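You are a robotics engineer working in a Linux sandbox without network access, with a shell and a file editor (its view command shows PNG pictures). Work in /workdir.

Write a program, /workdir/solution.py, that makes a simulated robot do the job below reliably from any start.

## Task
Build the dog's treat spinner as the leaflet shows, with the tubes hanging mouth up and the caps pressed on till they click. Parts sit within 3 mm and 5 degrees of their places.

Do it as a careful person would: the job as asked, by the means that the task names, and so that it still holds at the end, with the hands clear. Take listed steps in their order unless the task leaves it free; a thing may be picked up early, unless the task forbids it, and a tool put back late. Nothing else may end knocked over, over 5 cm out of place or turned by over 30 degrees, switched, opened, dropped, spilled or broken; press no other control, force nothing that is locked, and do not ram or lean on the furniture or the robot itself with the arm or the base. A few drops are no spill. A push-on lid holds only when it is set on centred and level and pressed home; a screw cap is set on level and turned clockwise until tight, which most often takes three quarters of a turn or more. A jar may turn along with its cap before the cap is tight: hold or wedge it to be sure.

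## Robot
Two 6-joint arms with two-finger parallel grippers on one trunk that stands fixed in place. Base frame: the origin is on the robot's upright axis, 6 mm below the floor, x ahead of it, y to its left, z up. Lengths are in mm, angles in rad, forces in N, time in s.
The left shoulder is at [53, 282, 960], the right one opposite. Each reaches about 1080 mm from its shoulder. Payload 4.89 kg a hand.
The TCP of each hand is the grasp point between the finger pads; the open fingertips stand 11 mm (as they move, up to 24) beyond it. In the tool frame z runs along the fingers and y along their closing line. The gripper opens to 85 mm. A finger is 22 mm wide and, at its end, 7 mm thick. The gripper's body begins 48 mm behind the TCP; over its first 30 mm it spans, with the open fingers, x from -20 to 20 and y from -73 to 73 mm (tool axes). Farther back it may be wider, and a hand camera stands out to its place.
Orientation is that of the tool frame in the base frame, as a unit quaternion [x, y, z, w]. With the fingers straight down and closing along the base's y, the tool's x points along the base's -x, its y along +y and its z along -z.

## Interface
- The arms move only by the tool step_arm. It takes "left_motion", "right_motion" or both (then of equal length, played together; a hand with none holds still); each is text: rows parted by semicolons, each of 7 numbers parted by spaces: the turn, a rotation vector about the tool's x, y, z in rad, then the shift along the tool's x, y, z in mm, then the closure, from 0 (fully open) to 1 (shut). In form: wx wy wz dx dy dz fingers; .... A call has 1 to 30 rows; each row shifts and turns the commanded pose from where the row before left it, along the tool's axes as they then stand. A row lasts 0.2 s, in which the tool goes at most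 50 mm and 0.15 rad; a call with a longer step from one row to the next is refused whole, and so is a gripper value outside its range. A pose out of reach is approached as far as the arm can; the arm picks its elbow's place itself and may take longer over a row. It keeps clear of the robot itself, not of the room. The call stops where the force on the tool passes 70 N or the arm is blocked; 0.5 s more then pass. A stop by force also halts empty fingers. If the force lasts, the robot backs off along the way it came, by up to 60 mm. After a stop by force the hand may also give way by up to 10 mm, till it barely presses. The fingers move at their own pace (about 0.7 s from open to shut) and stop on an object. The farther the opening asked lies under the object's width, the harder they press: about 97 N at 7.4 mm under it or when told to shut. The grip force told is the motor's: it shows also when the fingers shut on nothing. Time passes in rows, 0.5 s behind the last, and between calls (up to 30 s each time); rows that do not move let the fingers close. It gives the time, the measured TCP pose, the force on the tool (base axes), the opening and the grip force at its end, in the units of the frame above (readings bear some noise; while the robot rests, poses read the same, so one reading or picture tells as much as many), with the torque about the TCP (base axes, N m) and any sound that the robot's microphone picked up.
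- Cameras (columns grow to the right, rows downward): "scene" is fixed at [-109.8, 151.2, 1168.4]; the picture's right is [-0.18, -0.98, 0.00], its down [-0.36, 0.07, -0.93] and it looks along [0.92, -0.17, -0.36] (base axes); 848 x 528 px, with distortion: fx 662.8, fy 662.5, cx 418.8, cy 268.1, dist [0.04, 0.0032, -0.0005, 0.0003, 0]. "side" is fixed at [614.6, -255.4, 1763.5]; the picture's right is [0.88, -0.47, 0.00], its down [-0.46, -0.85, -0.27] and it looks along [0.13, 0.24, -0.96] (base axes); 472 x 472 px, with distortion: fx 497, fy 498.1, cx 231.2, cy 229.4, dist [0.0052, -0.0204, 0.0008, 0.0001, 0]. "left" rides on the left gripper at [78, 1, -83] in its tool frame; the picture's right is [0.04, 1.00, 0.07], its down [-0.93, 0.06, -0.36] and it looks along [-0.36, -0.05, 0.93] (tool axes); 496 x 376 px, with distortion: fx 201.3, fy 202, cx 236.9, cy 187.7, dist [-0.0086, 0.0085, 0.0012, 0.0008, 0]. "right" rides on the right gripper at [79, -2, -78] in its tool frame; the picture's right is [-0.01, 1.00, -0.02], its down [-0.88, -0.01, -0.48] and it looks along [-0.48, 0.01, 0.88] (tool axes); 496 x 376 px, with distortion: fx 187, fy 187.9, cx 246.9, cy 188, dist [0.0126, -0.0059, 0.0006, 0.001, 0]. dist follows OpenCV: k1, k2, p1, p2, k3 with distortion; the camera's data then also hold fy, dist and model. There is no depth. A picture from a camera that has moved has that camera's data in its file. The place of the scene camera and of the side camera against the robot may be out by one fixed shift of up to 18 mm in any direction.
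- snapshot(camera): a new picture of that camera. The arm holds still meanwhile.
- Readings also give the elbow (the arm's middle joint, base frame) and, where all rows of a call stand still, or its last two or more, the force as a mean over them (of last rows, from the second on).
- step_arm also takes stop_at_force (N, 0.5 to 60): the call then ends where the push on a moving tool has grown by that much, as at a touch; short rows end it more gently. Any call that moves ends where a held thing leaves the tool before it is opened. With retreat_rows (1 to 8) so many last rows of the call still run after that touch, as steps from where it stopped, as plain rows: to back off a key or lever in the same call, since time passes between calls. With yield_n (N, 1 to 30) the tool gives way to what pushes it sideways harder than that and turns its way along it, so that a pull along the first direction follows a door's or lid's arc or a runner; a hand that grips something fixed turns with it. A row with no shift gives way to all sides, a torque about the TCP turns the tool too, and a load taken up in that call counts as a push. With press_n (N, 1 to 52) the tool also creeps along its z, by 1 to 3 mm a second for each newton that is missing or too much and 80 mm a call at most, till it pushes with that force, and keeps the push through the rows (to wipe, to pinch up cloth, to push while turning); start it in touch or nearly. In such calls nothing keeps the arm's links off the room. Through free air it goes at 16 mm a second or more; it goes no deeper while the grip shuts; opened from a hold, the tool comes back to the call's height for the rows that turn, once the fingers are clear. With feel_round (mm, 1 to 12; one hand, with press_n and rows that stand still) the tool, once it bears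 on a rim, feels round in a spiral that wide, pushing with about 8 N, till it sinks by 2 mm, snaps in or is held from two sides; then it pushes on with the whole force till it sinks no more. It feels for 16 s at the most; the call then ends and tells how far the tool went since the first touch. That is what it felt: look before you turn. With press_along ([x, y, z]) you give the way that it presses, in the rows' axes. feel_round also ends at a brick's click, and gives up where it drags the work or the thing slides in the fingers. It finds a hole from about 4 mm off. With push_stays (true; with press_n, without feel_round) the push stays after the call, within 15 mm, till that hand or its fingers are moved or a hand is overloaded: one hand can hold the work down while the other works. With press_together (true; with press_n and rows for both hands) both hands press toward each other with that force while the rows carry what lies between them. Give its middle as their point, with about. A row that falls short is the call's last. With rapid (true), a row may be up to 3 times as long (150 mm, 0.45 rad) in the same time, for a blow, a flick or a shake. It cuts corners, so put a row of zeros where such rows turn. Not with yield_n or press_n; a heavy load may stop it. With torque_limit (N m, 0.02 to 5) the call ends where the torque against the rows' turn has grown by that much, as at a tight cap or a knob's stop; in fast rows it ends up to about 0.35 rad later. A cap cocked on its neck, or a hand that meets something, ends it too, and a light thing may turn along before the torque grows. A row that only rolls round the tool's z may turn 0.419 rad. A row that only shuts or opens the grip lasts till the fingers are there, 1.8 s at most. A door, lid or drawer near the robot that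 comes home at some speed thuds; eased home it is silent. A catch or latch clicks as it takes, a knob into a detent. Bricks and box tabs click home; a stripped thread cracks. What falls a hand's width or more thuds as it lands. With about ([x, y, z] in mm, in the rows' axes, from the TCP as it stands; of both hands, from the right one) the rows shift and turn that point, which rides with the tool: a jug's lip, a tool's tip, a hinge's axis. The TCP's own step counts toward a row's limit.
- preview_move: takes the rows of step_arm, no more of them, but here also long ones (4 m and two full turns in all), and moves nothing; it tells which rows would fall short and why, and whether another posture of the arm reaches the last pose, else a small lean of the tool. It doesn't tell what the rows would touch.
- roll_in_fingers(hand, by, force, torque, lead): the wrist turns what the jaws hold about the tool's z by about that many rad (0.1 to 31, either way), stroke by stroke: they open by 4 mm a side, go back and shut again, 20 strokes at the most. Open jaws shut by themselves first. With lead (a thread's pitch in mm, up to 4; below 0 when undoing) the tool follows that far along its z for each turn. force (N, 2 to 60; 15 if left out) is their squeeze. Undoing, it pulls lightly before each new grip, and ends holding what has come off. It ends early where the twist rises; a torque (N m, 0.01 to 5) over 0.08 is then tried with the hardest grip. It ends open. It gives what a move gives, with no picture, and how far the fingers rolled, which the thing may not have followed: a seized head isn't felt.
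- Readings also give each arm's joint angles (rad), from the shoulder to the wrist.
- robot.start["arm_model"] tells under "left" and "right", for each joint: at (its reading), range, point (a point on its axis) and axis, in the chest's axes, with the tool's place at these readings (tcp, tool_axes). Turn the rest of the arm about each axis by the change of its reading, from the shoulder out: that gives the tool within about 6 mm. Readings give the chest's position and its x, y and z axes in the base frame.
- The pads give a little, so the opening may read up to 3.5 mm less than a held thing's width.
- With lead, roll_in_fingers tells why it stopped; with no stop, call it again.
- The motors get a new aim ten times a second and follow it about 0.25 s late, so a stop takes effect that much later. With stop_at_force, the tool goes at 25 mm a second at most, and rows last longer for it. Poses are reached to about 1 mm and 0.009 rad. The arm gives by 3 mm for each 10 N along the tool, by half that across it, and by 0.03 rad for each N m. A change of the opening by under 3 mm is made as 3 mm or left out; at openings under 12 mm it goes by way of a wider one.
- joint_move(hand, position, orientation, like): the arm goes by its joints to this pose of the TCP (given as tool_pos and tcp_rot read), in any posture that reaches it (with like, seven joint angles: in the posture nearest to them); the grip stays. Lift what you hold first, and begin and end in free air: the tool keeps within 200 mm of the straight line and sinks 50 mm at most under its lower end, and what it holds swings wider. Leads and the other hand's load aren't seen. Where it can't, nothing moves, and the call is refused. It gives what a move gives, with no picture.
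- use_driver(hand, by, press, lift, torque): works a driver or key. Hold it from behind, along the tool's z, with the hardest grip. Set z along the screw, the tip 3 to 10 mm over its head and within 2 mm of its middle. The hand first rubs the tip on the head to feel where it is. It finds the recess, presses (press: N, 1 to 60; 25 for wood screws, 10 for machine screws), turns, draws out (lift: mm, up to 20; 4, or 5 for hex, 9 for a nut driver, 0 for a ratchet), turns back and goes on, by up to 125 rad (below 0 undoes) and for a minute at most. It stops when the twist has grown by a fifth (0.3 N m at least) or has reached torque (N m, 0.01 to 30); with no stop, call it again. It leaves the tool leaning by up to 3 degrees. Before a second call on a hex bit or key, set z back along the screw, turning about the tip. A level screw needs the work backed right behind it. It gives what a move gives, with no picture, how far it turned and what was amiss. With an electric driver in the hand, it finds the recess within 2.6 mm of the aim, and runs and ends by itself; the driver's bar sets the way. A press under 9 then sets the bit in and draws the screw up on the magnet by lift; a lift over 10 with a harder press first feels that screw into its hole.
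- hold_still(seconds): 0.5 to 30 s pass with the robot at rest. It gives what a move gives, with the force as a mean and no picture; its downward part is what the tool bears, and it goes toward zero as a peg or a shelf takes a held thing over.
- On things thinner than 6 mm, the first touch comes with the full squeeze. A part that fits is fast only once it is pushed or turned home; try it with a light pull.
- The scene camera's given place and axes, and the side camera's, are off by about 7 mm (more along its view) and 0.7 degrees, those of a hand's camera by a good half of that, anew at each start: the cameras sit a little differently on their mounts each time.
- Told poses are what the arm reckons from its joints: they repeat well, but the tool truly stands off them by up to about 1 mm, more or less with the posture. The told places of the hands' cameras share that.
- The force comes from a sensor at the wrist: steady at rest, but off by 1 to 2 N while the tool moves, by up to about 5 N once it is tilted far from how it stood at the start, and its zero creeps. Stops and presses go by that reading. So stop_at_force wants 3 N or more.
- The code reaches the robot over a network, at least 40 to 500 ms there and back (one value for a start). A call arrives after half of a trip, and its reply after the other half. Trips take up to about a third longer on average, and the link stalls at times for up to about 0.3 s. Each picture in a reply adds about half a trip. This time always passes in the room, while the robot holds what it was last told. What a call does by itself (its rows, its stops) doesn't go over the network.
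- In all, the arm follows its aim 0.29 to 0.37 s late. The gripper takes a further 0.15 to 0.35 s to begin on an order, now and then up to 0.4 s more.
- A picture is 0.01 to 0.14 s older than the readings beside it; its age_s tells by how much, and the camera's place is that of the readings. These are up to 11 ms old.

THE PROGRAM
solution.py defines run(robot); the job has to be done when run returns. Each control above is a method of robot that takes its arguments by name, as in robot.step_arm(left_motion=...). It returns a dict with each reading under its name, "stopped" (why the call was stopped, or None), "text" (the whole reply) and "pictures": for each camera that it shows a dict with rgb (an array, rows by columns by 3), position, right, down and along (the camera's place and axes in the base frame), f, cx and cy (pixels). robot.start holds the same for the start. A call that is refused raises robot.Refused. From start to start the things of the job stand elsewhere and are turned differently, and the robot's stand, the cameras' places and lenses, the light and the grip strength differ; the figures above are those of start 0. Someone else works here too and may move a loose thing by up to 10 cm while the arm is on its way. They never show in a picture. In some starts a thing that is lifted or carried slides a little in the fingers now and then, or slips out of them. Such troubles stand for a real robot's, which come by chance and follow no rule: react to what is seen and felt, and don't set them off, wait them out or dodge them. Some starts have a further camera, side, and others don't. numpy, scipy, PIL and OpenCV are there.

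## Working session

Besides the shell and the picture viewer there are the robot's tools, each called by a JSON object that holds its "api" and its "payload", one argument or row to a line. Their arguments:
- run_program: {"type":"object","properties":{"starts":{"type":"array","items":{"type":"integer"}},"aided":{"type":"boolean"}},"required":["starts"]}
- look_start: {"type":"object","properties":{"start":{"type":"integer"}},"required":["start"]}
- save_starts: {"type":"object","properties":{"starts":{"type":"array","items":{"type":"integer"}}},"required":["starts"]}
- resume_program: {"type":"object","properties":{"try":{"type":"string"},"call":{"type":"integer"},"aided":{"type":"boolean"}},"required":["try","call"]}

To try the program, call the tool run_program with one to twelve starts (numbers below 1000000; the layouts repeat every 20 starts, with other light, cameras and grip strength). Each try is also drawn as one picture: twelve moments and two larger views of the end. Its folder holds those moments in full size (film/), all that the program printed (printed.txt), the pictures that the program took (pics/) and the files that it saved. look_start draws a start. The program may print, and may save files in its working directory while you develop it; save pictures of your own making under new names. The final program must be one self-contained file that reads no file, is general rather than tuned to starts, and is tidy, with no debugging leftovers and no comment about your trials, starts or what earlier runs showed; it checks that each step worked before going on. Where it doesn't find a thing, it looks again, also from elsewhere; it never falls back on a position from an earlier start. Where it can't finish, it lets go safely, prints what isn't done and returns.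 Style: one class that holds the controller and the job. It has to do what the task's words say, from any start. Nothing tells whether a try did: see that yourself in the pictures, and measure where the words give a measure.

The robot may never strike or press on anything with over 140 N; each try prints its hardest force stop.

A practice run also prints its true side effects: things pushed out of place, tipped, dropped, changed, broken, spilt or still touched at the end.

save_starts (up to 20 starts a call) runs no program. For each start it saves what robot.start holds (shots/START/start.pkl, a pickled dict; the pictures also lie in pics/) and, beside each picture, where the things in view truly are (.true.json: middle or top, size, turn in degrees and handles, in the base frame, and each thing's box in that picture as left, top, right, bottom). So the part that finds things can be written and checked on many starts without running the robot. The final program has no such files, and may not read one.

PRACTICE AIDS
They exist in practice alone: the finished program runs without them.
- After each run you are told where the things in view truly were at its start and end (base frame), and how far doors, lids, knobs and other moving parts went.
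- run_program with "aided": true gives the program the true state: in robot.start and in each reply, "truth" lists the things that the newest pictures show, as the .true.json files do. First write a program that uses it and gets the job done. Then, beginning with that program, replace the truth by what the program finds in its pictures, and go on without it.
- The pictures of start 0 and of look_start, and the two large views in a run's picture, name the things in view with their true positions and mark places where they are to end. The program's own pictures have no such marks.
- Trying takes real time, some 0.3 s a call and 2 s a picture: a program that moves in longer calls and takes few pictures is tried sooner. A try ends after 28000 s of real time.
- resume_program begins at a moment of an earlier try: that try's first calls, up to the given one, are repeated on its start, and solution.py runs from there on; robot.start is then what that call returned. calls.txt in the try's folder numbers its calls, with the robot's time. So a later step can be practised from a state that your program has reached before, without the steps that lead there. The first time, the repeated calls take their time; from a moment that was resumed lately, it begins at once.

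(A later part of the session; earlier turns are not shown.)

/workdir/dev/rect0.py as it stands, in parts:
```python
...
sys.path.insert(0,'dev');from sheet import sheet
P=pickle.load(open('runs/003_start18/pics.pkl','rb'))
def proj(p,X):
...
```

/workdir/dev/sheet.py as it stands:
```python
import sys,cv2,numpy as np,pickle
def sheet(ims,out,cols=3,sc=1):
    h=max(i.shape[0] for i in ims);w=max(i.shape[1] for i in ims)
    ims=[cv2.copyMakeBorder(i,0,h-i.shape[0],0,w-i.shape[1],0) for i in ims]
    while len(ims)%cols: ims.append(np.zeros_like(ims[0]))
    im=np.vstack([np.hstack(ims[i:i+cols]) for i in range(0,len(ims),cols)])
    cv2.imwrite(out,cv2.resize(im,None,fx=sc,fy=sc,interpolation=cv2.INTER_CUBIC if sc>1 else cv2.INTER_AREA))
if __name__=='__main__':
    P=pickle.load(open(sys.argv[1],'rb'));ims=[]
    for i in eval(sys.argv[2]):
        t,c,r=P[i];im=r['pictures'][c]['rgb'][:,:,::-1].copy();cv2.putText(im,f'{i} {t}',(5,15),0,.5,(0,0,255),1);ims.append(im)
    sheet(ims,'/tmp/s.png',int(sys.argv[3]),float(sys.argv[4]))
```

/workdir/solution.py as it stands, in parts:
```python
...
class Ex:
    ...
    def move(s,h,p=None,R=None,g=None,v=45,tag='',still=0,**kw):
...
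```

```bash
cd /workdir
cat > dev/geo.py <<'E'
import pickle,cv2,sys,numpy as np,json,glob
sys.path.insert(0,'dev');from sheet import sheet
def proj(p,X):
    Y=(X-p['position'])@np.array([p['right'],p['down'],p['along']]).T
    z=np.maximum(Y[...,2],1);x=Y[...,0]/z;y=Y[...,1]/z;k1,k2,p1,p2,k3=p['dist'];r=np.minimum(x*x+y*y,4);g=1+k1*r+k2*r*r
    return np.stack([(x*g+2*p1*x*y+p2*(r+2*x*x))*p['f']+p['cx'],(y*g+p1*(r+2*y*y)+2*p2*x*y)*p['fy']+p['cy']],-1)
def truth(s):
    T={}
    for k in (s%20,s%20+20):
      for f in glob.glob(f'/workdir/shots/{k}/pics/*.true.json'):
        for t in json.load(open(f))['things']: T[(t['name'],tuple(t['centre']))]=t
    return list(T.values())
def leaf(s):
    L=[t for t in truth(s) if t['name']=='leaflet' and t['yaw']<0]
    if not L: return None
    a=np.radians(L[0]['yaw']);c=np.array(L[0]['centre']);c[2]=L[0]['foot_top_z'][0]
    return c,np.array([[np.cos(a),-np.sin(a),0],[np.sin(a),np.cos(a),0],[0,0,1]])
if __name__=='__main__':
    ims=[]
    for s in (0,21,13,15,16,17,18,39):
        c,R=leaf(s);p=pickle.load(open(f'shots/{s}/start.pkl','rb'))['pictures']['side']
        gx,gy=np.meshgrid(np.arange(-600,800,2.),np.arange(200,-600,-2.))
        im=cv2.remap(p['rgb'][:,:,::-1],proj(p,c+np.stack([gx,gy,0*gx],-1)@R.T).astype(np.float32),None,cv2.INTER_LINEAR)
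        for x in range(0,700,50):
            for y in range(0,400,50): cv2.circle(im,(x,y),3 if (x,y)==(300,100) else 1,(255,255,0),-1)
        ims.append(im)
    sheet(ims[:6],'/tmp/s.png',2)
    for s in range(20):
        if leaf(s):
            c,R=leaf(s);f=lambda n:np.round([R.T@(np.array(t['centre'])-c) for t in truth(s) if t['name']==n])[:,:2].astype(int).tolist() if any(t['name']==n for t in truth(s)) else ''
            print(s,f('spinner base'),f('leaflet'),f('kitchen scale'),f('forked post'))
    ims=[]
    for s in (16,36):
        c,R=leaf(s);p=pickle.load(open(f'shots/{s}/start.pkl','rb'))['pictures']['scene'];ims.append(p['rgb'][:330,:600,::-1])
    sheet(ims,'/tmp/s2.png',2,1.4)
E
python3 dev/geo.py
```

```text
0 [[84, -216]] [[0, 0]] [[-534, 17]] [[-112, -391], [-250, -287], [-109, -227], [-167, -303]]
1 [[51, -274]] [[0, 0]]  [[-118, -353], [-216, -344], [-63, -216], [-205, -198]]
9 [[129, -187]] [[0, 0]]  [[-78, -388], [-239, -365], [-102, -200], [-175, -200]]
13 [[91, -209]] [[0, 0]]  [[-132, -352], [-212, -337], [-121, -203], [-188, -189]]
15 [[140, -251]] [[0, 0]]  [[-108, -347], [-221, -393], [-115, -186], [-235, -231]]
16 [[105, -207]] [[0, 0]]  [[-100, -349], [-174, -327], [-95, -204], [-254, -179]]
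17 [[73, -213]] [[0, 0], [430, 1]]  [[-118, -335], [-214, -354], [-134, -183], [-249, -200]]
18 [[133, -212]] [[0, 0]]  [[-116, -354], [-215, -363], [-102, -175], [-208, -205], [-101, -175], [-208, -204]]
19 [[183, -203]] [[0, 0]]  [[-76, -356], [-225, -315], [-76, -197], [-156, -213], [-77, -357]]
```

View /tmp/s.png

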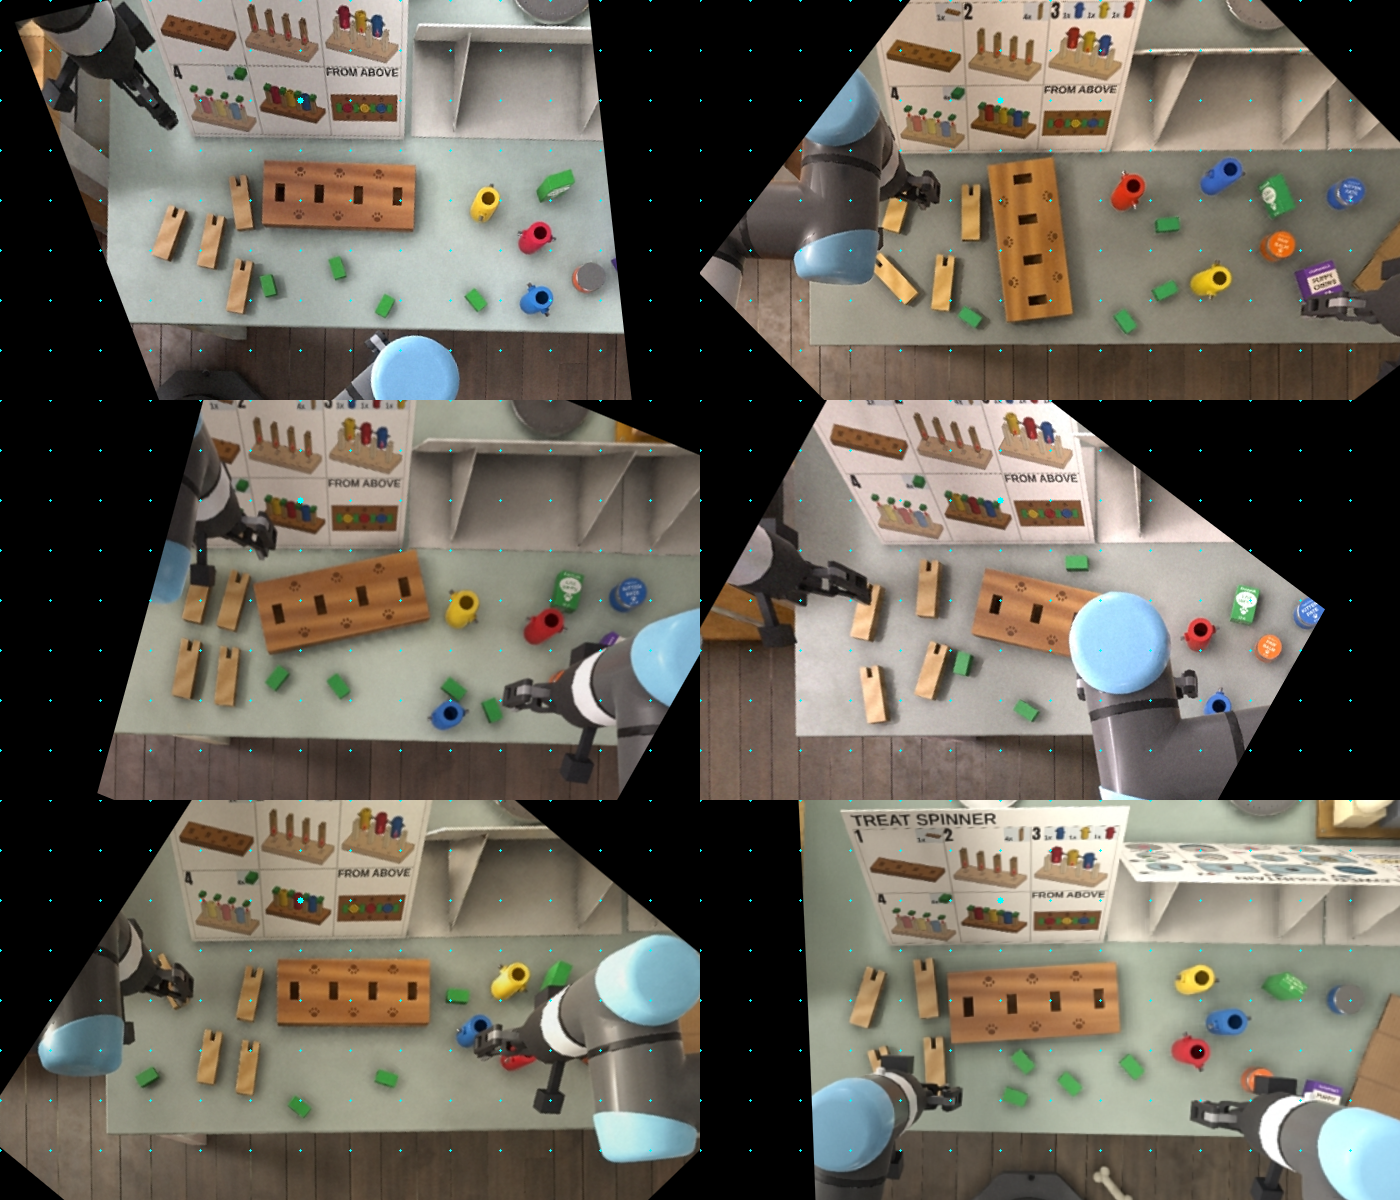

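View /tmp/s2.png

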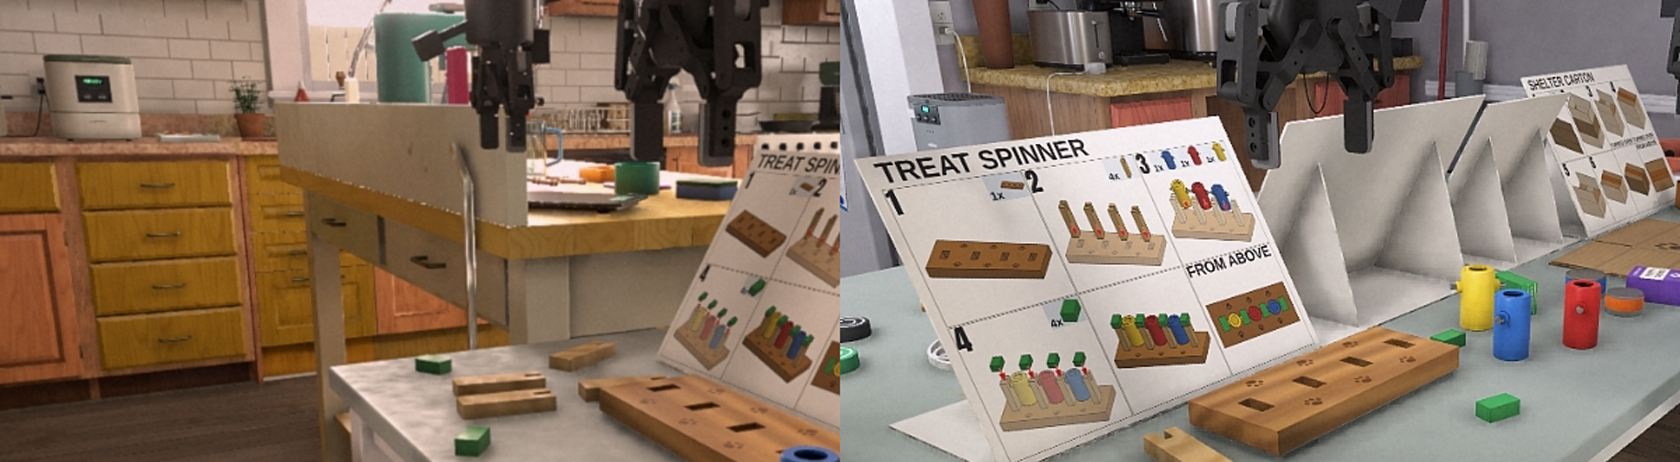

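```bash
cd /workdir
cat > dev/a_geom.py <<'E'
"""Builds the treat spinner: four posts into the base, three tubes into the forks, four caps on top.

Lengths are in mm, angles in rad, and a pose is a 4 x 4 matrix in the base frame.
"""
from itertools import permutations, product
from types import SimpleNamespace as Record

import cv2
import numpy as np
from scipy import ndimage
from scipy.spatial.transform import Rotation

DEG = np.pi / 180
X, Y, Z = np.eye(3)
DOWN = np.diag([-1.0, 1.0, -1.0])

# The robot.
HANDS = ("left", "right")
SIDE = {"left": 1, "right": -1}
OTHER = {"left": "right", "right": "left"}
UPPER_ARM, FOREARM, WRIST_OFFSET, WRIST_LINK, HAND_LENGTH = 425.0, 392.2, 134.0, 100.0, 242.0
FULL_OPENING = 85.2

# The kit at scale 1. Its scale is measured at the start.
SIZE = {"base": np.array([310.0, 130.0, 33.0]), "post": np.array([18.0, 36.0, 110.0]),
        "tube": np.array([46.0, 46.0, 82.0]), "cap": np.array([24.7, 42.7, 18.0])}
PITCH = 80.0
SOCKET = np.array([18.7, 36.7, 20.0])
SLOT_WIDTH, SLOT_DEPTH = 9.0, 22.0
BORE_RADIUS, PIN_RADIUS, PIN_REACH, BOSS_RADIUS, BOSS_REACH = 13.5, 4.0, 38.3, 8.0, 30.0
PIN_HEIGHT = 17.0
CAP_OVERLAP, CAP_WALL = 8.0, 3.0


# ---------------------------------------------------------------------------- geometry

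def turn(vector):
    """The rotation matrix of a rotation vector."""
    return cv2.Rodrigues(np.asarray(vector, float))[0]


def turn_vector(rotation):
    return Rotation.from_matrix(rotation).as_rotvec()


def make_pose(position=(0, 0, 0), rotation=np.eye(3)):
    pose = np.eye(4)
    pose[:3, :3], pose[:3, 3] = rotation, position
    return pose


def inverse(pose):
    return make_pose(-pose[:3, :3].T @ pose[:3, 3], pose[:3, :3].T)


def shifted(pose, shift):
    moved = np.array(pose, float)
    moved[..., :3, 3] += shift
    return moved


def carry(pose, points):
    """Points given in a pose's frame, in the frame that the pose is given in."""
    return np.asarray(points, float) @ pose[:3, :3].T + pose[:3, 3]


def norm(vectors):
    return np.linalg.norm(vectors, axis=-1)


def pose_gap(a, b):
    """The distance and the angle between two poses."""
    return norm(a[:3, 3] - b[:3, 3]), norm(turn_vector(a[:3, :3].T @ b[:3, :3]))


def hand_rotation(twist, swing=(0, 0, 0)):
    """Fingers down, twisted about the vertical, then swung by a level rotation vector."""
    return turn(swing) @ turn(twist * Z) @ DOWN


def twist_and_swing(rotation):
    axis = np.cross(-Z, rotation[:, 2])
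    swing = axis / max(norm(axis), 1e-9) * np.arctan2(norm(axis), -rotation[2, 2])
    rest = turn(-swing) @ rotation @ DOWN
    return np.arctan2(rest[1, 0], rest[0, 0]), swing


def between(start, goal, stride=45.0, long_way=False):
    """Poses one row apart that lead from start to goal, the hand twisting the short or the long way."""
    twist0, swing0 = twist_and_swing(start[:3, :3])
    twist1, swing1 = twist_and_swing(goal[:3, :3])
    twist = (twist1 - twist0 + np.pi) % (2 * np.pi) - np.pi
    if long_way:
        twist -= np.copysign(2 * np.pi, twist)
    shift, swing = goal[:3, 3] - start[:3, 3], swing1 - swing0
    count = int(np.ceil(max(norm(shift) / stride, (abs(twist) + norm(swing)) / 0.145, 1)))
    return [make_pose(start[:3, 3] + t * shift, hand_rotation(twist0 + t * twist, swing0 + t * swing))
            for t in np.arange(1, count + 1) / count]


def solid(pose, half, is_round=False):
    """A box, or a cylinder about its z."""
    return Record(pose=pose, half=np.asarray(half, float), is_round=is_round)


def block(frame, low, high):
    """The box between two corners given in a frame."""
    low, high = np.asarray(low, float), np.asarray(high, float)
    return solid(frame @ make_pose((low + high) / 2), (high - low) / 2)


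def distance_to(body, points):
    """The signed distance of points from a solid."""
    local = (points - body.pose[:3, 3]) @ body.pose[:3, :3]
    x, y, z = (np.abs(local[..., i]) - body.half[i] for i in range(3))
    if body.is_round:
        x, y = np.hypot(local[..., 0], local[..., 1]) - body.half[0], -1e3
    outside = np.sqrt(np.maximum(x, 0) ** 2 + np.maximum(y, 0) ** 2 + np.maximum(z, 0) ** 2)
    return outside + np.minimum(np.maximum(np.maximum(x, y), z), 0)


def hides(body, eye, points, grow=0.0):
    """Which points a solid hides from the eye."""
    origin = (eye - body.pose[:3, 3]) @ body.pose[:3, :3]
    rays = (points - eye) @ body.pose[:3, :3] + 1e-9
    half = body.half + grow
    ends = np.stack([(-half - origin) / rays, (half - origin) / rays])
    enter, leave = ends.min(0).max(1), ends.max(0).min(1)
    if body.is_round:
        a, b = (rays[:, :2] ** 2).sum(1), rays[:, :2] @ origin[:2]
        root = np.sqrt(np.maximum(b * b - a * (origin[:2] @ origin[:2] - half[0] ** 2), 0))
        enter, leave = np.maximum(enter, (-b - root) / a), np.minimum(leave, (root - b) / a)
    return (enter < leave) & (enter < 1) & (leave > 0)


# ---------------------------------------------------------------------------- the arm's shape

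def fingertip(opening):
    """How far the fingertips stand beyond the TCP."""
    return np.interp(opening, [0, 18, 36, 48, 60, 72, 85], [23.6, 23.8, 22.6, 21.0, 18.5, 15.2, 10.4])


def hand_spheres(opening):
    """Rows of x, y, z and radius that fill the hand and its camera, in the tool frame."""
    inner, tip, knuckle = opening / 2, fingertip(opening), 40 + 0.15 * opening
    finger = [(x, inner + 3.5, tip - z, 3.8) for x in (-7.5, -2.5, 2.5, 7.5) for z in (3.8, 9, 15)]
    finger += [(x, inner + 5.5, tip - z, 6) for x in (-7, 0, 7) for z in (22, 30, 37)]
    finger += [(x, inner + 11, tip - 48, 11) for x in (-8, 8)]
    finger += [(x, (inner + 17 + knuckle) / 2, (tip - 112) / 2, 13) for x in (-6, 6)]
    finger += [(x, (inner + 17) / 2, -50, 11) for x in (-9, 9)]
    finger += [(0, knuckle, -68, 20), (0, 22, -70, 22), (0, 40, -90, 20)]
    body = [(0, 0, -70, 22), (0, 0, -105, 40), (88, 0, -98, 27), (58, 0, -118, 14)]
    body += [(0, 0, -z, 44) for z in (130, 160, 190, 215)] + [(0, 0, -242, 52), (0, 0, -262, 52)]
    return np.array(finger + [(x, -y, z, r) for x, y, z, r in finger] + body, float)


def posture(hand, poses):
    """The arm's posture at tool poses: its links as spheres, its wrist's roll, and its strain.

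    The strain is 0 well inside the working range and 1 at the limit of what the arm is asked to do.
    """
    side, tool_x, tool_z = SIDE[hand], poses[:, :3, 0], poses[:, :3, 2]
    root = np.array([60.0, 420.0 * side, 960.0])
    wrist = poses[:, :3, 3] - HAND_LENGTH * tool_z - root
    span = np.maximum(norm(wrist[:, :2]), WRIST_OFFSET)
    heading = np.arctan2(wrist[:, 1], wrist[:, 0]) + side * np.arcsin(WRIST_OFFSET / span)
    ahead = np.stack([np.cos(heading), np.sin(heading), 0 * heading], 1)
    across = np.cross(Z, ahead)
    pitch = np.arctan2(-(tool_z * ahead).sum(1), -tool_z[:, 2])
    link = np.cos(pitch)[:, None] * ahead - np.sin(pitch)[:, None] * Z
    joint = wrist - WRIST_LINK * link
    forearm_end = joint + side * WRIST_OFFSET * across
    stretch = norm(forearm_end)
    bend = (UPPER_ARM ** 2 + stretch ** 2 - FOREARM ** 2) / (2 * UPPER_ARM * stretch)
    rise = np.arcsin(forearm_end[:, 2] / stretch) + np.arccos(np.clip(bend, -1, 1))
    elbow = UPPER_ARM * (np.cos(rise)[:, None] * ahead + np.sin(rise)[:, None] * Z)
    roll = np.arctan2((np.cross(-link, tool_x) * tool_z).sum(1), -(link * tool_x).sum(1))
    sway = np.arcsin(np.clip((tool_z * across).sum(1), -1, 1))
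    strain = np.max([(stretch - 750) / 61, (330 - stretch) / 80, (np.abs(roll) - 2.4) / 0.48,
                     (np.abs(sway) / DEG - 55) / 17, (pitch / DEG - 45) / 20, (-pitch / DEG - 65) / 20,
                     0 * roll], 0)
    centres = [(wrist + joint) / 2, joint, (joint + forearm_end) / 2]
    centres += [forearm_end + t * (elbow - forearm_end) for t in np.linspace(0, 1, 8)]
    return Record(centres=np.stack(centres, 1) + root, radii=np.array([48, 58, 48, 58] + [50] * 6 + [70]),
                  roll=roll, strain=strain)


def arm_spheres(hand, poses, spheres):
    """The centres and radii of the spheres that ride with the tool, followed by those of the arm."""
    arm = posture(hand, poses)
    riding = spheres[:, :3] @ poses[:, :3, :3].transpose(0, 2, 1) + poses[:, None, :3, 3]
    return np.concatenate([riding, arm.centres], 1), np.concatenate([spheres[:, 3], arm.radii])


E
cat > dev/t1.py <<'E'
import sys,pickle;sys.path.insert(0,'dev')
from a_geom import *
from geo import proj,leaf
from sheet import sheet
ims=[]
def draw(p,d):
    im=cv2.resize(p['rgb'][:,:,::-1],None,fx=2,fy=2);m=np.zeros(im.shape[:2],np.uint8)
    for h in HANDS:
        T=make_pose(d[h+'_tool_pos'],Rotation.from_quat(d[h+'_tcp_rot']).as_matrix())
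        c,r=arm_spheres(h,T[None],hand_spheres(d[h+'_grip_width']));a=posture(h,T[None]);print(a.roll,d[h+'_joint angles'][-1],c[0,-1],d[h+'_elbow'],a.strain)
        for q,rr in zip(c[0],r):
            z=(q-p['position'])@p['along']
            if z>50: cv2.circle(m,tuple((2*proj(p,q)).astype(int)),int(2*rr*p['f']/z),1,-1)
    cv2.drawContours(im,cv2.findContours(m,cv2.RETR_LIST,1)[0],-1,(0,255,255),1);return im
d=pickle.load(open('shots/13/start.pkl','rb'));ims.append(draw(d['pictures']['scene'],d)[:500,200:800])
d=pickle.load(open('shots/18/start.pkl','rb'));ims.append(draw(d['pictures']['scene'],d)[:500,450:1050])
d=pickle.load(open('shots/14/start.pkl','rb'));ims.append(draw(d['pictures']['scene'],d)[:500,300:1050])
P=pickle.load(open('runs/004_start18/pics.pkl','rb'));r=P[6][2];ims.append(cv2.resize(draw(r['pictures']['scene'],r['last'])[:700,300:1350],(750,500)))
r=P[4][2];ims.append(cv2.resize(draw(r['pictures']['side'],r['last']),(500,500)))
P=pickle.load(open('runs/005_start18/pics.pkl','rb'));r=P[-1][2];ims.append(draw(r['pictures']['scene'],r['last'])[150:650,450:1200])
sheet(ims,'/tmp/s.png',3,.8)
c,R=leaf(16);p=pickle.load(open('shots/16/start.pkl','rb'))['pictures']['scene']
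def ray(u,v): return p['along']+p['right']*(u/1.4-p['cx'])/p['f']+p['down']*(v/1.4-p['cy'])/p['f']
for u,v in((527,228),(280,165),(720,218)):
    r=ray(u,v);t=(c[2]+160-p['position'][2])/r[2];print(R.T@(p['position']+t*r-c))
    if u==527: print('top',R.T@(p['position']+t*ray(527,105)-c))
E
python3 dev/t1.py
```

```text
[-0.03972277] 0.04 [ 234.261805    413.07384794 1347.56915736] [234.1, 406.0, 1348.0] [-0.]
[0.17114043] 0.171 [  63.0748254  -419.46857458 1384.98854459] [62.2, -413.0, 1384.9] [0.]
[-0.02271555] 0.023 [ 187.26873125  417.10851702 1365.48650948] [187.0, 410.1, 1366.0] [-0.]
[-0.07940461] -0.079 [  91.99272594 -422.48134197 1383.78686675] [92.9, -416.0, 1383.9] [-0.]
[0.08672983] -0.086 [ 113.79547937  424.67741584 1381.55565253] [115.1, 418.0, 1381.0] [0.]
[-0.03336193] -0.035 [ 154.82389949 -423.16468873 1374.27456213] [156.0, -416.2, 1374.0] [-0.]
[-2.13956256] 2.142 [ 402.21380924  325.00713285 1193.43321091] [400.1, 318.0, 1193.1] [-0.]
[-0.07924088] -0.079 [  91.85586825 -422.46548035 1383.79726883] [92.9, -415.1, 1384.1] [-0.]
[0.33440022] -0.333 [ 335.95770043  402.93185686 1282.7708569 ] [335.2, 396.0, 1283.0] [0.]
[-0.07919591] -0.079 [  92.17724921 -422.48889798 1383.77285192] [92.9, -415.1, 1384.1] [-0.]
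[0.09912454] -0.099 [ 126.84434553  426.51409047 1379.65986238] [127.1, 419.9, 1380.0] [0.]
[-1.40271564] -1.403 [ 396.50018888 -313.71925159 1196.84810618] [394.1, -307.0, 1197.0] [0.01496846]
[-436.2572304  -162.87716625  160.        ]
top [-473.76147293 -143.36319145  327.75342068]
[-2141.78988301  -189.40255043   160.        ]
[-417.40538455  149.93779709  160.        ]
```

View /tmp/s.png

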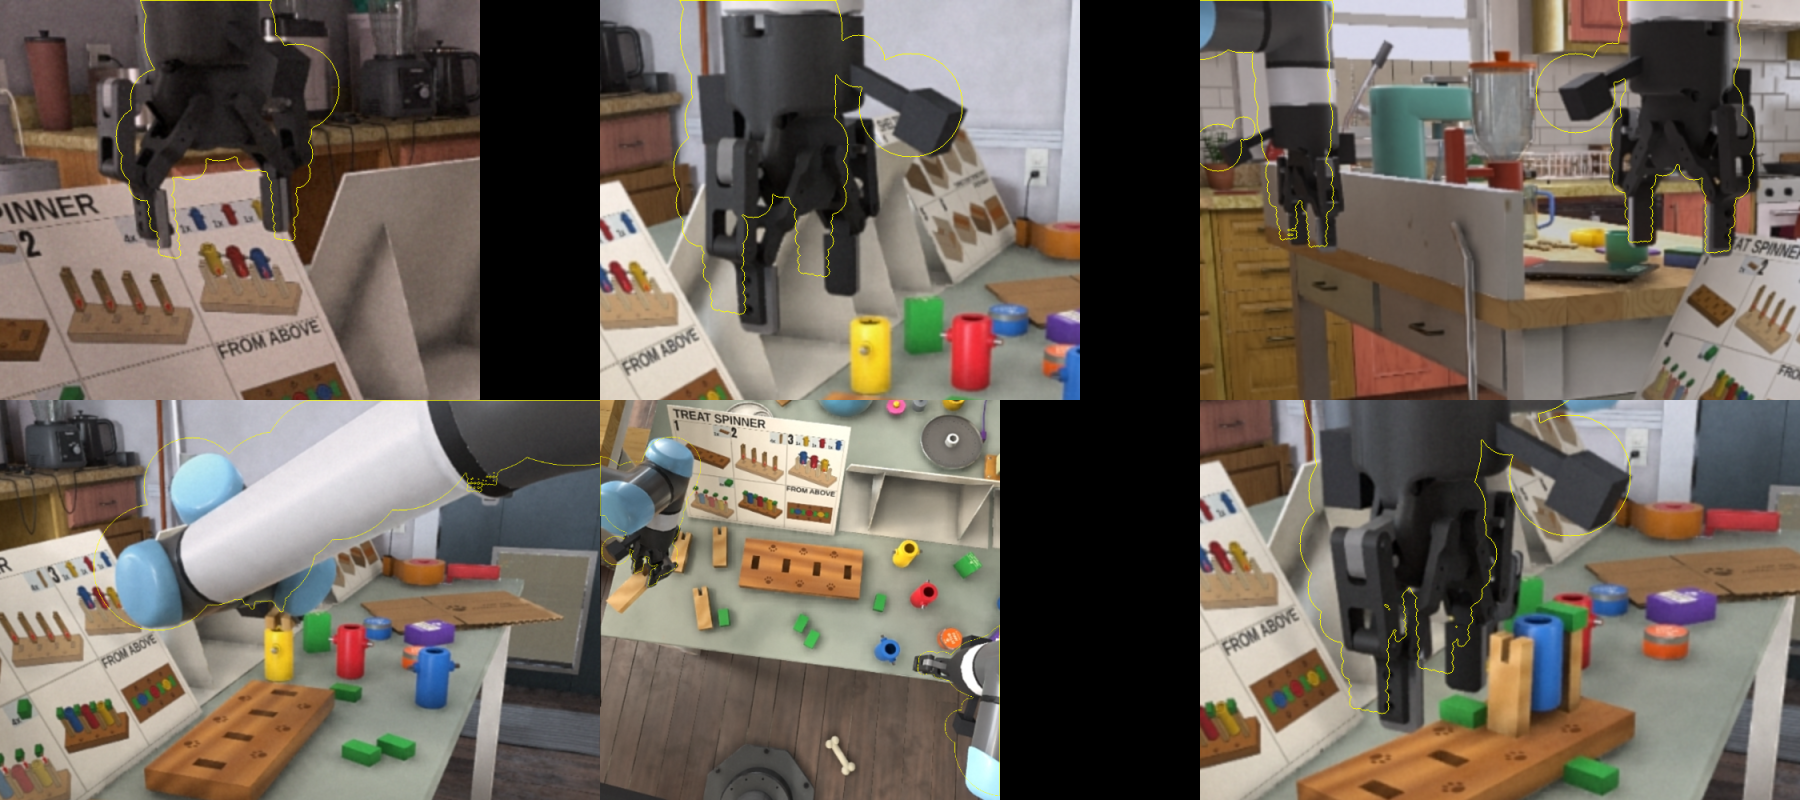

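```bash
cd /workdir; sed -i 's/(88, 0, -98, 27), (58, 0, -118, 14)\]/(88, 0, -98, 27), (58, 0, -118, 14), (-42, 0, -105, 19)]/' dev/a_geom.py
cat > dev/c_ctl.py <<'E'
class Setback(Exception):
    """A step did not go as planned."""


class TreatSpinner:
    """The controller of both arms and the job that they do."""

    def __init__(self, robot):
        self.robot = robot
        self.readings = robot.start
        self.aim = {hand: self.tool(hand) for hand in HANDS}
        self.aim_known = {hand: False for hand in HANDS}
        self.closure = {hand: 0.0 for hand in HANDS}
        self.camera_fix = {hand: np.eye(4) for hand in HANDS}
        self.scale = 1.0
        self.table = 740.0
        self.leaflet = None
        self.base = None
        self.order = None
        self.loose = []
        self.clutter = []
        self.fitted = {}
        self.held = None

    # ------------------------------------------------------------------------ moving

    def tool(self, hand):
        rotation = Rotation.from_quat(self.readings[f"{hand}_tcp_rot"]).as_matrix()
        return make_pose(self.readings[f"{hand}_tool_pos"], rotation)

    def opening(self, hand):
        return self.readings[f"{hand}_grip_width"]

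    def force(self, hand):
        return np.array(self.readings[f"{hand}_contact_force"])

    def play(self, hand, poses, **options):
        """Leads the hand through poses, a row each, and tells why it stopped early, if it did."""
        for first in range(0, len(poses), 30):
            rows = []
            for pose in poses[first:first + 30]:
                step = inverse(self.aim[hand]) @ pose
                row = [*turn_vector(step[:3, :3]), *step[:3, 3], self.closure[hand]]
                rows.append(" ".join(f"{value:.6f}" for value in row))
                self.aim[hand] = pose
            self.readings = self.robot.step_arm(**{f"{hand}_motion": "; ".join(rows)}, **options)
            if self.readings["stopped"]:
                break
        disturbed = bool(self.readings["stopped"]) or "press_n" in options
        miss = inverse(self.aim[hand]) @ self.tool(hand)
        share = 0.5 if self.aim_known[hand] and not disturbed and norm(miss[:3, 3]) < 2 else 1.0
        self.aim[hand] = self.aim[hand] @ make_pose(share * miss[:3, 3], turn(share * turn_vector(miss[:3, :3])))
        self.aim_known[hand] = not disturbed
        return self.readings["stopped"]

    def glide(self, hand, goal, stride=45.0, **options):
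        """Moves straight to a pose."""
        return self.play(hand, between(self.aim[hand], goal, stride), **options)

    def set_opening(self, hand, opening):
        """Asks for an opening; the fingers go there with the next move."""
        self.closure[hand] = float(np.clip(1 - opening / FULL_OPENING, 0, 1))

    def furniture(self):
        """The table, the leaflet, the stands in line with it and the counter beyond the table's end."""
        frame = self.leaflet
        return [block(frame, (-410, -490, -90), (1600, 500, 0)),
                block(frame @ SHEET, (-214, -10, -150), (214, SHEET_HEIGHT + 4, 3)),
                block(frame, (205, -100, 0), (1500, 110, 272)),
                block(frame, (-2200, -195, -700), (-400, 700, 345)),
                block(frame, (-2200, -160, 0), (-750, 700, 600))]

    def obstacles(self, skip=None):
        parts = [part for part in self.loose + self.assembly() if part is not skip]
        return self.furniture() + self.clutter + [body for part in parts for body in solids_of(part, self.scale)]

    def clearance(self, hand, poses, spheres, bodies):
        """For each tool pose, the arm's least distance from the solids and the other arm."""
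        centres, radii = arm_spheres(hand, np.asarray(poses), spheres)
        least = np.full(len(centres), 60.0)
        low, high = centres.min((0, 1)), centres.max((0, 1))
        for body in bodies:
            middle = body.pose[:3, 3]
            if norm(middle - np.clip(middle, low, high)) < norm(body.half) + 120:
                least = np.minimum(least, (distance_to(body, centres) - radii).min(1))
        outline = np.array([(0, 0, -20, 60), (0, 0, -90, 78), (88, 0, -98, 30), (0, 0, -170, 55), (0, 0, -245, 65)])
        other, other_radii = arm_spheres(OTHER[hand], self.tool(OTHER[hand])[None], outline)
        thick = radii > 10
        apart = norm(centres[:, thick, None] - other[0]) - radii[thick, None] - other_radii
        return np.minimum(least, apart.min((1, 2)) - 15)

    def load_spheres(self, hand):
        """The spheres of the hand as it is, or is about to be, with what it holds."""
        spheres = hand_spheres(self.opening(hand))
        if self.held and self.held.hand == hand:
            return np.vstack([spheres, part_spheres(self.held.part.kind, self.held.in_tool, self.scale)])
        asked = FULL_OPENING * (1 - self.closure[hand])
        return spheres if abs(asked - self.opening(hand)) < 3 else np.vstack([spheres, hand_spheres(asked)])

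    def route(self, hand, goal):
        """The rows of a free way to a pose: straight if possible, else up, across and down."""
        start, spheres, bodies = self.aim[hand], self.load_spheres(hand), self.obstacles()
        at_start, at_goal = self.clearance(hand, [start, goal], spheres, bodies)
        back = -self.leaflet[:3, 1]
        detours = sorted(product((0, 35, 70, 110, 160, 220), (0, 70, 160, 280)), key=sum)
        for margin, detour, long_way in product((22, 10), [None] + detours, (False, True)):
            if detour is None:
                legs = [(start, goal, long_way)]
            else:
                level = max(start[2, 3], goal[2, 3]) + detour[0]
                up, down = (shifted(pose, (level - pose[2, 3]) * Z) for pose in (start, goal))
                out, home = shifted(up, detour[1] * back), shifted(down, detour[1] * back)
                up, down = (shifted(pose, min(level - pose[2, 3], 70) * Z) for pose in (start, goal))
                corners = [start, up, out, home, down, goal] if detour[1] else [start, out, home, goal]
                legs = [(a, b, long_way and a is out) for a, b in zip(corners, corners[1:])]
            legs = [leg for leg in legs if leg[2] or sum(pose_gap(*leg[:2])) > 1e-3] or legs[:1]
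            way = np.array([start] + [pose for a, b, long in legs for pose in between(a, b, 20, long)])
            arm = posture(hand, way)
            if arm.strain.max() > max(1.0, arm.strain[0], arm.strain[-1]) + 0.04 or \
                    np.abs(np.diff(arm.roll)).max() > 0.6:
                continue
            eased = np.minimum(at_start + 0.1 * norm(way[:, :3, 3] - start[:3, 3]),
                               at_goal + 0.1 * norm(way[:, :3, 3] - goal[:3, 3])) - 3
            if np.all(self.clearance(hand, way, spheres, bodies) >= np.minimum(margin, eased)):
                return [pose for a, b, long in legs for pose in between(a, b, 45, long) + [b]][:-1]
        raise Setback(f"no free way for the {hand} hand")

    def travel(self, hand, goal):
        """Goes to a pose through free air."""
        stopped = self.play(hand, self.route(hand, goal))
        distance, angle = pose_gap(self.tool(hand), goal)
        if stopped or distance > 8 or angle > 4 * DEG:
            raise Setback(f"the {hand} hand fell short by {distance:.0f} mm ({stopped})")

    def travel_to_best(self, hand, poses, costs, margin):
        """Goes to the cheapest of the poses that is in reach and has this much room."""
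        poses = np.array(poses)
        strain = posture(hand, poses).strain
        ranked = [i for i in np.argsort(np.array(costs) + 0.3 * strain) if strain[i] < 0.9]
        spheres, bodies, failures = self.load_spheres(hand), self.obstacles(), 0
        for first in range(0, len(ranked), 40):
            batch = poses[ranked[first:first + 40]]
            for pose in batch[self.clearance(hand, batch, spheres, bodies) >= margin][:2]:
                try:
                    return self.travel(hand, pose)
                except Setback:
                    failures += 1
                    if failures > 4:
                        raise
        raise Setback(f"no room for the {hand} hand")

    def park(self, hand):
        """Takes the hand out of the other's way."""
        spots = [np.array([x, SIDE[hand] * y, self.table + z])
                 for x, y, z in product((330, 400, 470), (250, 330, 400, 470), (340, 420))]
        if min(norm(self.tool(hand)[:3, 3] - spot) for spot in spots) > 6:
            costs = [norm(spot - (400, SIDE[hand] * 470, self.table + 340)) / 100 for spot in spots]
            self.travel_to_best(hand, [make_pose(spot, DOWN) for spot in spots], costs, 45)

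    def face(self, hand, target, distance, twist=0.0, swing=(0, 0, 0)):
        """Points the hand's camera at a target, as near to the given distance and attitude as it can."""
        poses, costs = [], []
        for more_twist, lean_x, lean_y in product(np.arange(-90, 91, 30) * DEG, np.arange(-30, 31, 15) * DEG,
                                                  np.arange(-45, 16, 15) * DEG):
            rotation = hand_rotation(twist + more_twist, np.add(swing, (lean_x, lean_y, 0)))
            for farther in (0, 35, 80, 140):
                poses.append(make_pose(target - rotation @ (CAMERA_PLACE + (distance + farther) * FREE_RAY), rotation))
                costs.append(0.5 * abs(more_twist) + np.hypot(lean_x, lean_y) + farther / 160)
        self.travel_to_best(hand, poses, costs, 25)

E
cat > dev/collect_head.py <<'E'
import pickle
CAMERA_PLACE, FREE_RAY = np.array([80.0, 0.0, -81.0]), np.array([-0.19, 0.0, 0.98])
SHEET = make_pose((0, -96, 0), turn(60 * DEG * X)); SHEET_HEIGHT = 306.
def solids_of(p,s): return []
E
cat > dev/collect_tail.py <<'E'
    def assembly(self): return []
    def shot(self,h,tag):
        r=self.robot.snapshot(camera=h)
        self.log.append(dict(tag=tag,hand=h,pic=r['pictures'][h],readings={k:v for k,v in self.readings.items() if k not in('pictures','text','truth')},truth=r['truth']))
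        for t in r['truth']:
            self.T[(t['name'],round(t['centre'][0]/20),round(t['centre'][1]/20))]=t
def run(robot):
    s=TreatSpinner(robot);s.log=[];s.T={}
    try:
        for h in HANDS: s.shot(h,'start')
        for h in HANDS:
            p=s.tool(h);p[2,3]=max(p[2,3],1075)
            s.glide(h,p);s.glide(h,make_pose((610,SIDE[h]*170,1075),hand_rotation(0,-20*DEG*Y)))
        for h in HANDS: s.shot(h,'survey')
        L=[t for t in s.T.values() if t['name']=='leaflet' and t['yaw']<0];L=max(L,key=lambda t:t['centre'][1])
        s.table=L['foot_top_z'][0];s.leaflet=make_pose((*L['centre'][:2],s.table),turn(L['yaw']*DEG*Z))
        s.clutter=[block(s.leaflet,(-400,-480,0),(250,0,35)),block(s.leaflet,(200,-480,0),(900,0,90))]
        b=[t for t in s.T.values() if t['name']=='spinner base'][0];c=np.array(b['centre'])+16*Z
        for h in HANDS:
            s.park(OTHER[h]);sd=SIDE[h]
            for u,v in ([(-230,-290),(-60,-340)] if h=='left' else [(600,-290),(400,-300)]):
                s.face(h,carry(s.leaflet,(u,v,0)),340);s.shot(h,'table')
            for d,tw,sw in ((290,0,(-35*sd,0)),(170,-90*sd,(-40*sd,0)),(230,-75*sd,(0,-10)),(200,0,(0,-35)),(200,0,(0,0)),(220,80*sd,(0,-10)),(170,90*sd,(-40*sd,0))):
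                s.face(h,c,d,tw*DEG,np.array([*sw,0])*DEG);s.shot(h,'calib')
            s.set_opening(h,0)
            p=c+turn(b['yaw']*DEG*Z)@np.array([0,35,0.])*(-1 if b['yaw']<0 else 1)
            ps=[make_pose(p+50*Z,hand_rotation(0,-a*DEG*Y)) for a in(0,15,30)]
            s.travel_to_best(h,ps,[0,1,2],-100)
            s.glide(h,shifted(s.aim[h],-40*Z),2,stop_at_force=4);s.shot(h,'touch')
            s.set_opening(h,0);s.glide(h,shifted(s.aim[h],60*Z));s.set_opening(h,86)
    finally:
        pickle.dump(s.log,open('log.pkl','wb'))
E
cat dev/a_geom.py dev/collect_head.py dev/c_ctl.py dev/collect_tail.py > solution.py
```

```text
(no output)
```

{"api": "run_program", "payload": {
  "starts": [0,3],
  "aided": true
}}

```text
start 0: the program ran to its end; ended at 74 s after 54 calls; force stops 0; side effects: none; picture: runs/006_start0/film.png
truly, at the start (base frame, mm): spinner base middle [766.0, 63.0, 762.0], turned -44.0 degrees; forked post middle [503.0, 64.0, 755.0], turned 38.0 degrees; forked post middle [470.0, 234.0, 755.0], turned 28.0 degrees; forked post middle [615.0, 184.0, 755.0], turned 56.0 degrees; forked post middle [521.0, 167.0, 755.0], turned 37.0 degrees; treat tube middle [988.0, -251.0, 785.0], turned -51.0 degrees; treat tube middle [959.0, -140.0, 785.0], turned 30.0 degrees; treat tube middle [911.0, -342.0, 785.0], turned -100.0 degrees; keeper cap middle [671.0, -36.0, 755.0], turned -24.0 degrees; keeper cap middle [547.0, 28.0, 755.0], turned -28.0 degrees; keeper cap middle [833.0, -265.0, 755.0], turned -2.0 degrees; keeper cap middle [691.0, -154.0, 755.0], turned -70.0 degrees; leaflet middle [848.0, 280.0, 879.0], turned -42.0 degrees; kitchen scale middle [463.0, 650.0, 915.0], turned 162.0 degrees
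truly, at the end (base frame, mm): spinner base middle [766.0, 63.0, 762.0], turned -44.0 degrees; forked post middle [503.0, 64.0, 755.0], turned 38.0 degrees; forked post middle [470.0, 234.0, 755.0], turned 28.0 degrees; forked post middle [615.0, 184.0, 755.0], turned 56.0 degrees; forked post middle [521.0, 167.0, 755.0], turned 37.0 degrees; treat tube middle [988.0, -251.0, 785.0], turned -51.0 degrees; treat tube middle [959.0, -140.0, 785.0], turned 30.0 degrees; treat tube middle [911.0, -342.0, 785.0], turned -100.0 degrees; keeper cap middle [671.0, -36.0, 755.0], turned -24.0 degrees; keeper cap middle [547.0, 28.0, 755.0], turned -28.0 degrees; keeper cap middle [833.0, -265.0, 755.0], turned -2.0 degrees; keeper cap middle [691.0, -154.0, 755.0], turned -70.0 degrees; leaflet middle [848.0, 280.0, 879.0], turned -42.0 degrees; kitchen scale middle [463.0, 650.0, 915.0], turned 162.0 degrees; ear wipes box middle [1085.0, -203.0, 783.0], turned -24.0 degrees; leaflet middle [1173.0, -10.0, 879.0], turned 137.0 degrees

start 3: the program crashed; ended at 8 s after 8 calls; force stops 0; side effects: none; picture: runs/006_start3/film.png
truly, at the start (base frame, mm): spinner base middle [921.0, 80.0, 752.0], turned -97.0 degrees; forked post middle [781.0, 268.0, 745.0], turned -7.0 degrees; forked post middle [791.0, 362.0, 745.0], turned -29.0 degrees; forked post middle [922.0, 290.0, 745.0], turned -19.0 degrees; forked post middle [960.0, 374.0, 745.0], turned -15.0 degrees; treat tube middle [960.0, -187.0, 776.0], turned 53.0 degrees; treat tube middle [709.0, -274.0, 776.0], turned 80.0 degrees; treat tube middle [846.0, -211.0, 776.0], turned 151.0 degrees; keeper cap middle [780.0, 129.0, 745.0], turned -100.0 degrees; keeper cap middle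 [805.0, 201.0, 745.0], turned 117.0 degrees; keeper cap middle [789.0, -28.0, 745.0], turned -34.0 degrees; keeper cap middle [681.0, 123.0, 745.0], turned 21.0 degrees; paw balm tin middle [786.0, -306.0, 751.0], turned -126.0 degrees; puppy chews box middle [714.0, -468.0, 753.0], turned -134.0 degrees; ear wipes box middle [872.0, -354.0, 749.0], turned -103.0 degrees
truly, at the end (base frame, mm): spinner base middle [921.0, 80.0, 752.0], turned -97.0 degrees; forked post middle [781.0, 268.0, 745.0], turned -7.0 degrees; forked post middle [791.0, 362.0, 745.0], turned -29.0 degrees; forked post middle [922.0, 290.0, 745.0], turned -19.0 degrees; forked post middle [960.0, 374.0, 745.0], turned -15.0 degrees; treat tube middle [960.0, -187.0, 776.0], turned 53.0 degrees; treat tube middle [709.0, -274.0, 776.0], turned 80.0 degrees; treat tube middle [846.0, -211.0, 776.0], turned 151.0 degrees; keeper cap middle [780.0, 129.0, 745.0], turned -100.0 degrees; keeper cap middle [805.0, 201.0, 745.0], turned 117.0 degrees; keeper cap middle [789.0, -28.0, 745.0], turned -34.0 degrees; keeper cap middle [681.0, 123.0, 745.0], turned 21.0 degrees; paw balm tin middle [786.0, -306.0, 751.0], turned -126.0 degrees; puppy chews box middle [714.0, -468.0, 753.0], turned -134.0 degrees
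Traceback (most recent call last):
  File "solution.py", line 383, in run
    L=[t for t in s.T.values() if t['name']=='leaflet' and t['yaw']<0];L=max(L,key=lambda t:t['centre'][1])
                                                                         ~~~^^^^^^^^^^^^^^^^^^^^^^^^^^^^^^^
ValueError: max() iterable argument is empty
```

```bash
cd /workdir; cat > dev/t2.py <<'E'
import sys,pickle;sys.path.insert(0,'dev')
from a_geom import *
from geo import proj,leaf
from sheet import sheet
L=pickle.load(open('runs/006_start0/log.pkl','rb'))+pickle.load(open('runs/006_start3/log.pkl','rb'))[2:]
ims=[]
for i,l in enumerate(L):
    im=l['pic']['rgb'][:,:,::-1].copy();cv2.putText(im,f"{i} {l['tag']}",(5,25),0,1,(0,0,255),2);ims.append(im)
sheet(ims[2:],'/tmp/s.png',6,.55)
ims=[]
P=pickle.load(open('runs/003_start18/pics.pkl','rb'))
for s,p in [(18,P[1][2]['pictures']['left']),(18,P[2][2]['pictures']['left']),(18,'side'),(18,'scene'),(0,'scene'),(17,'side')]:
    if isinstance(p,str): p=pickle.load(open(f'shots/{s}/start.pkl','rb'))['pictures'][p]
    c,R=leaf(s);T=make_pose(c,R)@make_pose((0,-96,0),turn(55*DEG*X))
    gx,gy=np.meshgrid(np.arange(-250,250.),np.arange(350,-50,-1.))
    im=cv2.remap(p['rgb'][:,:,::-1],proj(p,carry(T,np.stack([gx,gy,0*gx],-1))).astype(np.float32),None,cv2.INTER_LINEAR)
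    for x in range(0,500,50):
        for y in range(0,400,50): cv2.circle(im,(x,y),3 if (x,y)==(250,350) else 1,(255,0,0),-1)
    ims.append(im)
sheet(ims,'/tmp/s2.png',3)
E
python3 dev/t2.py
```

```text
(no output)
```

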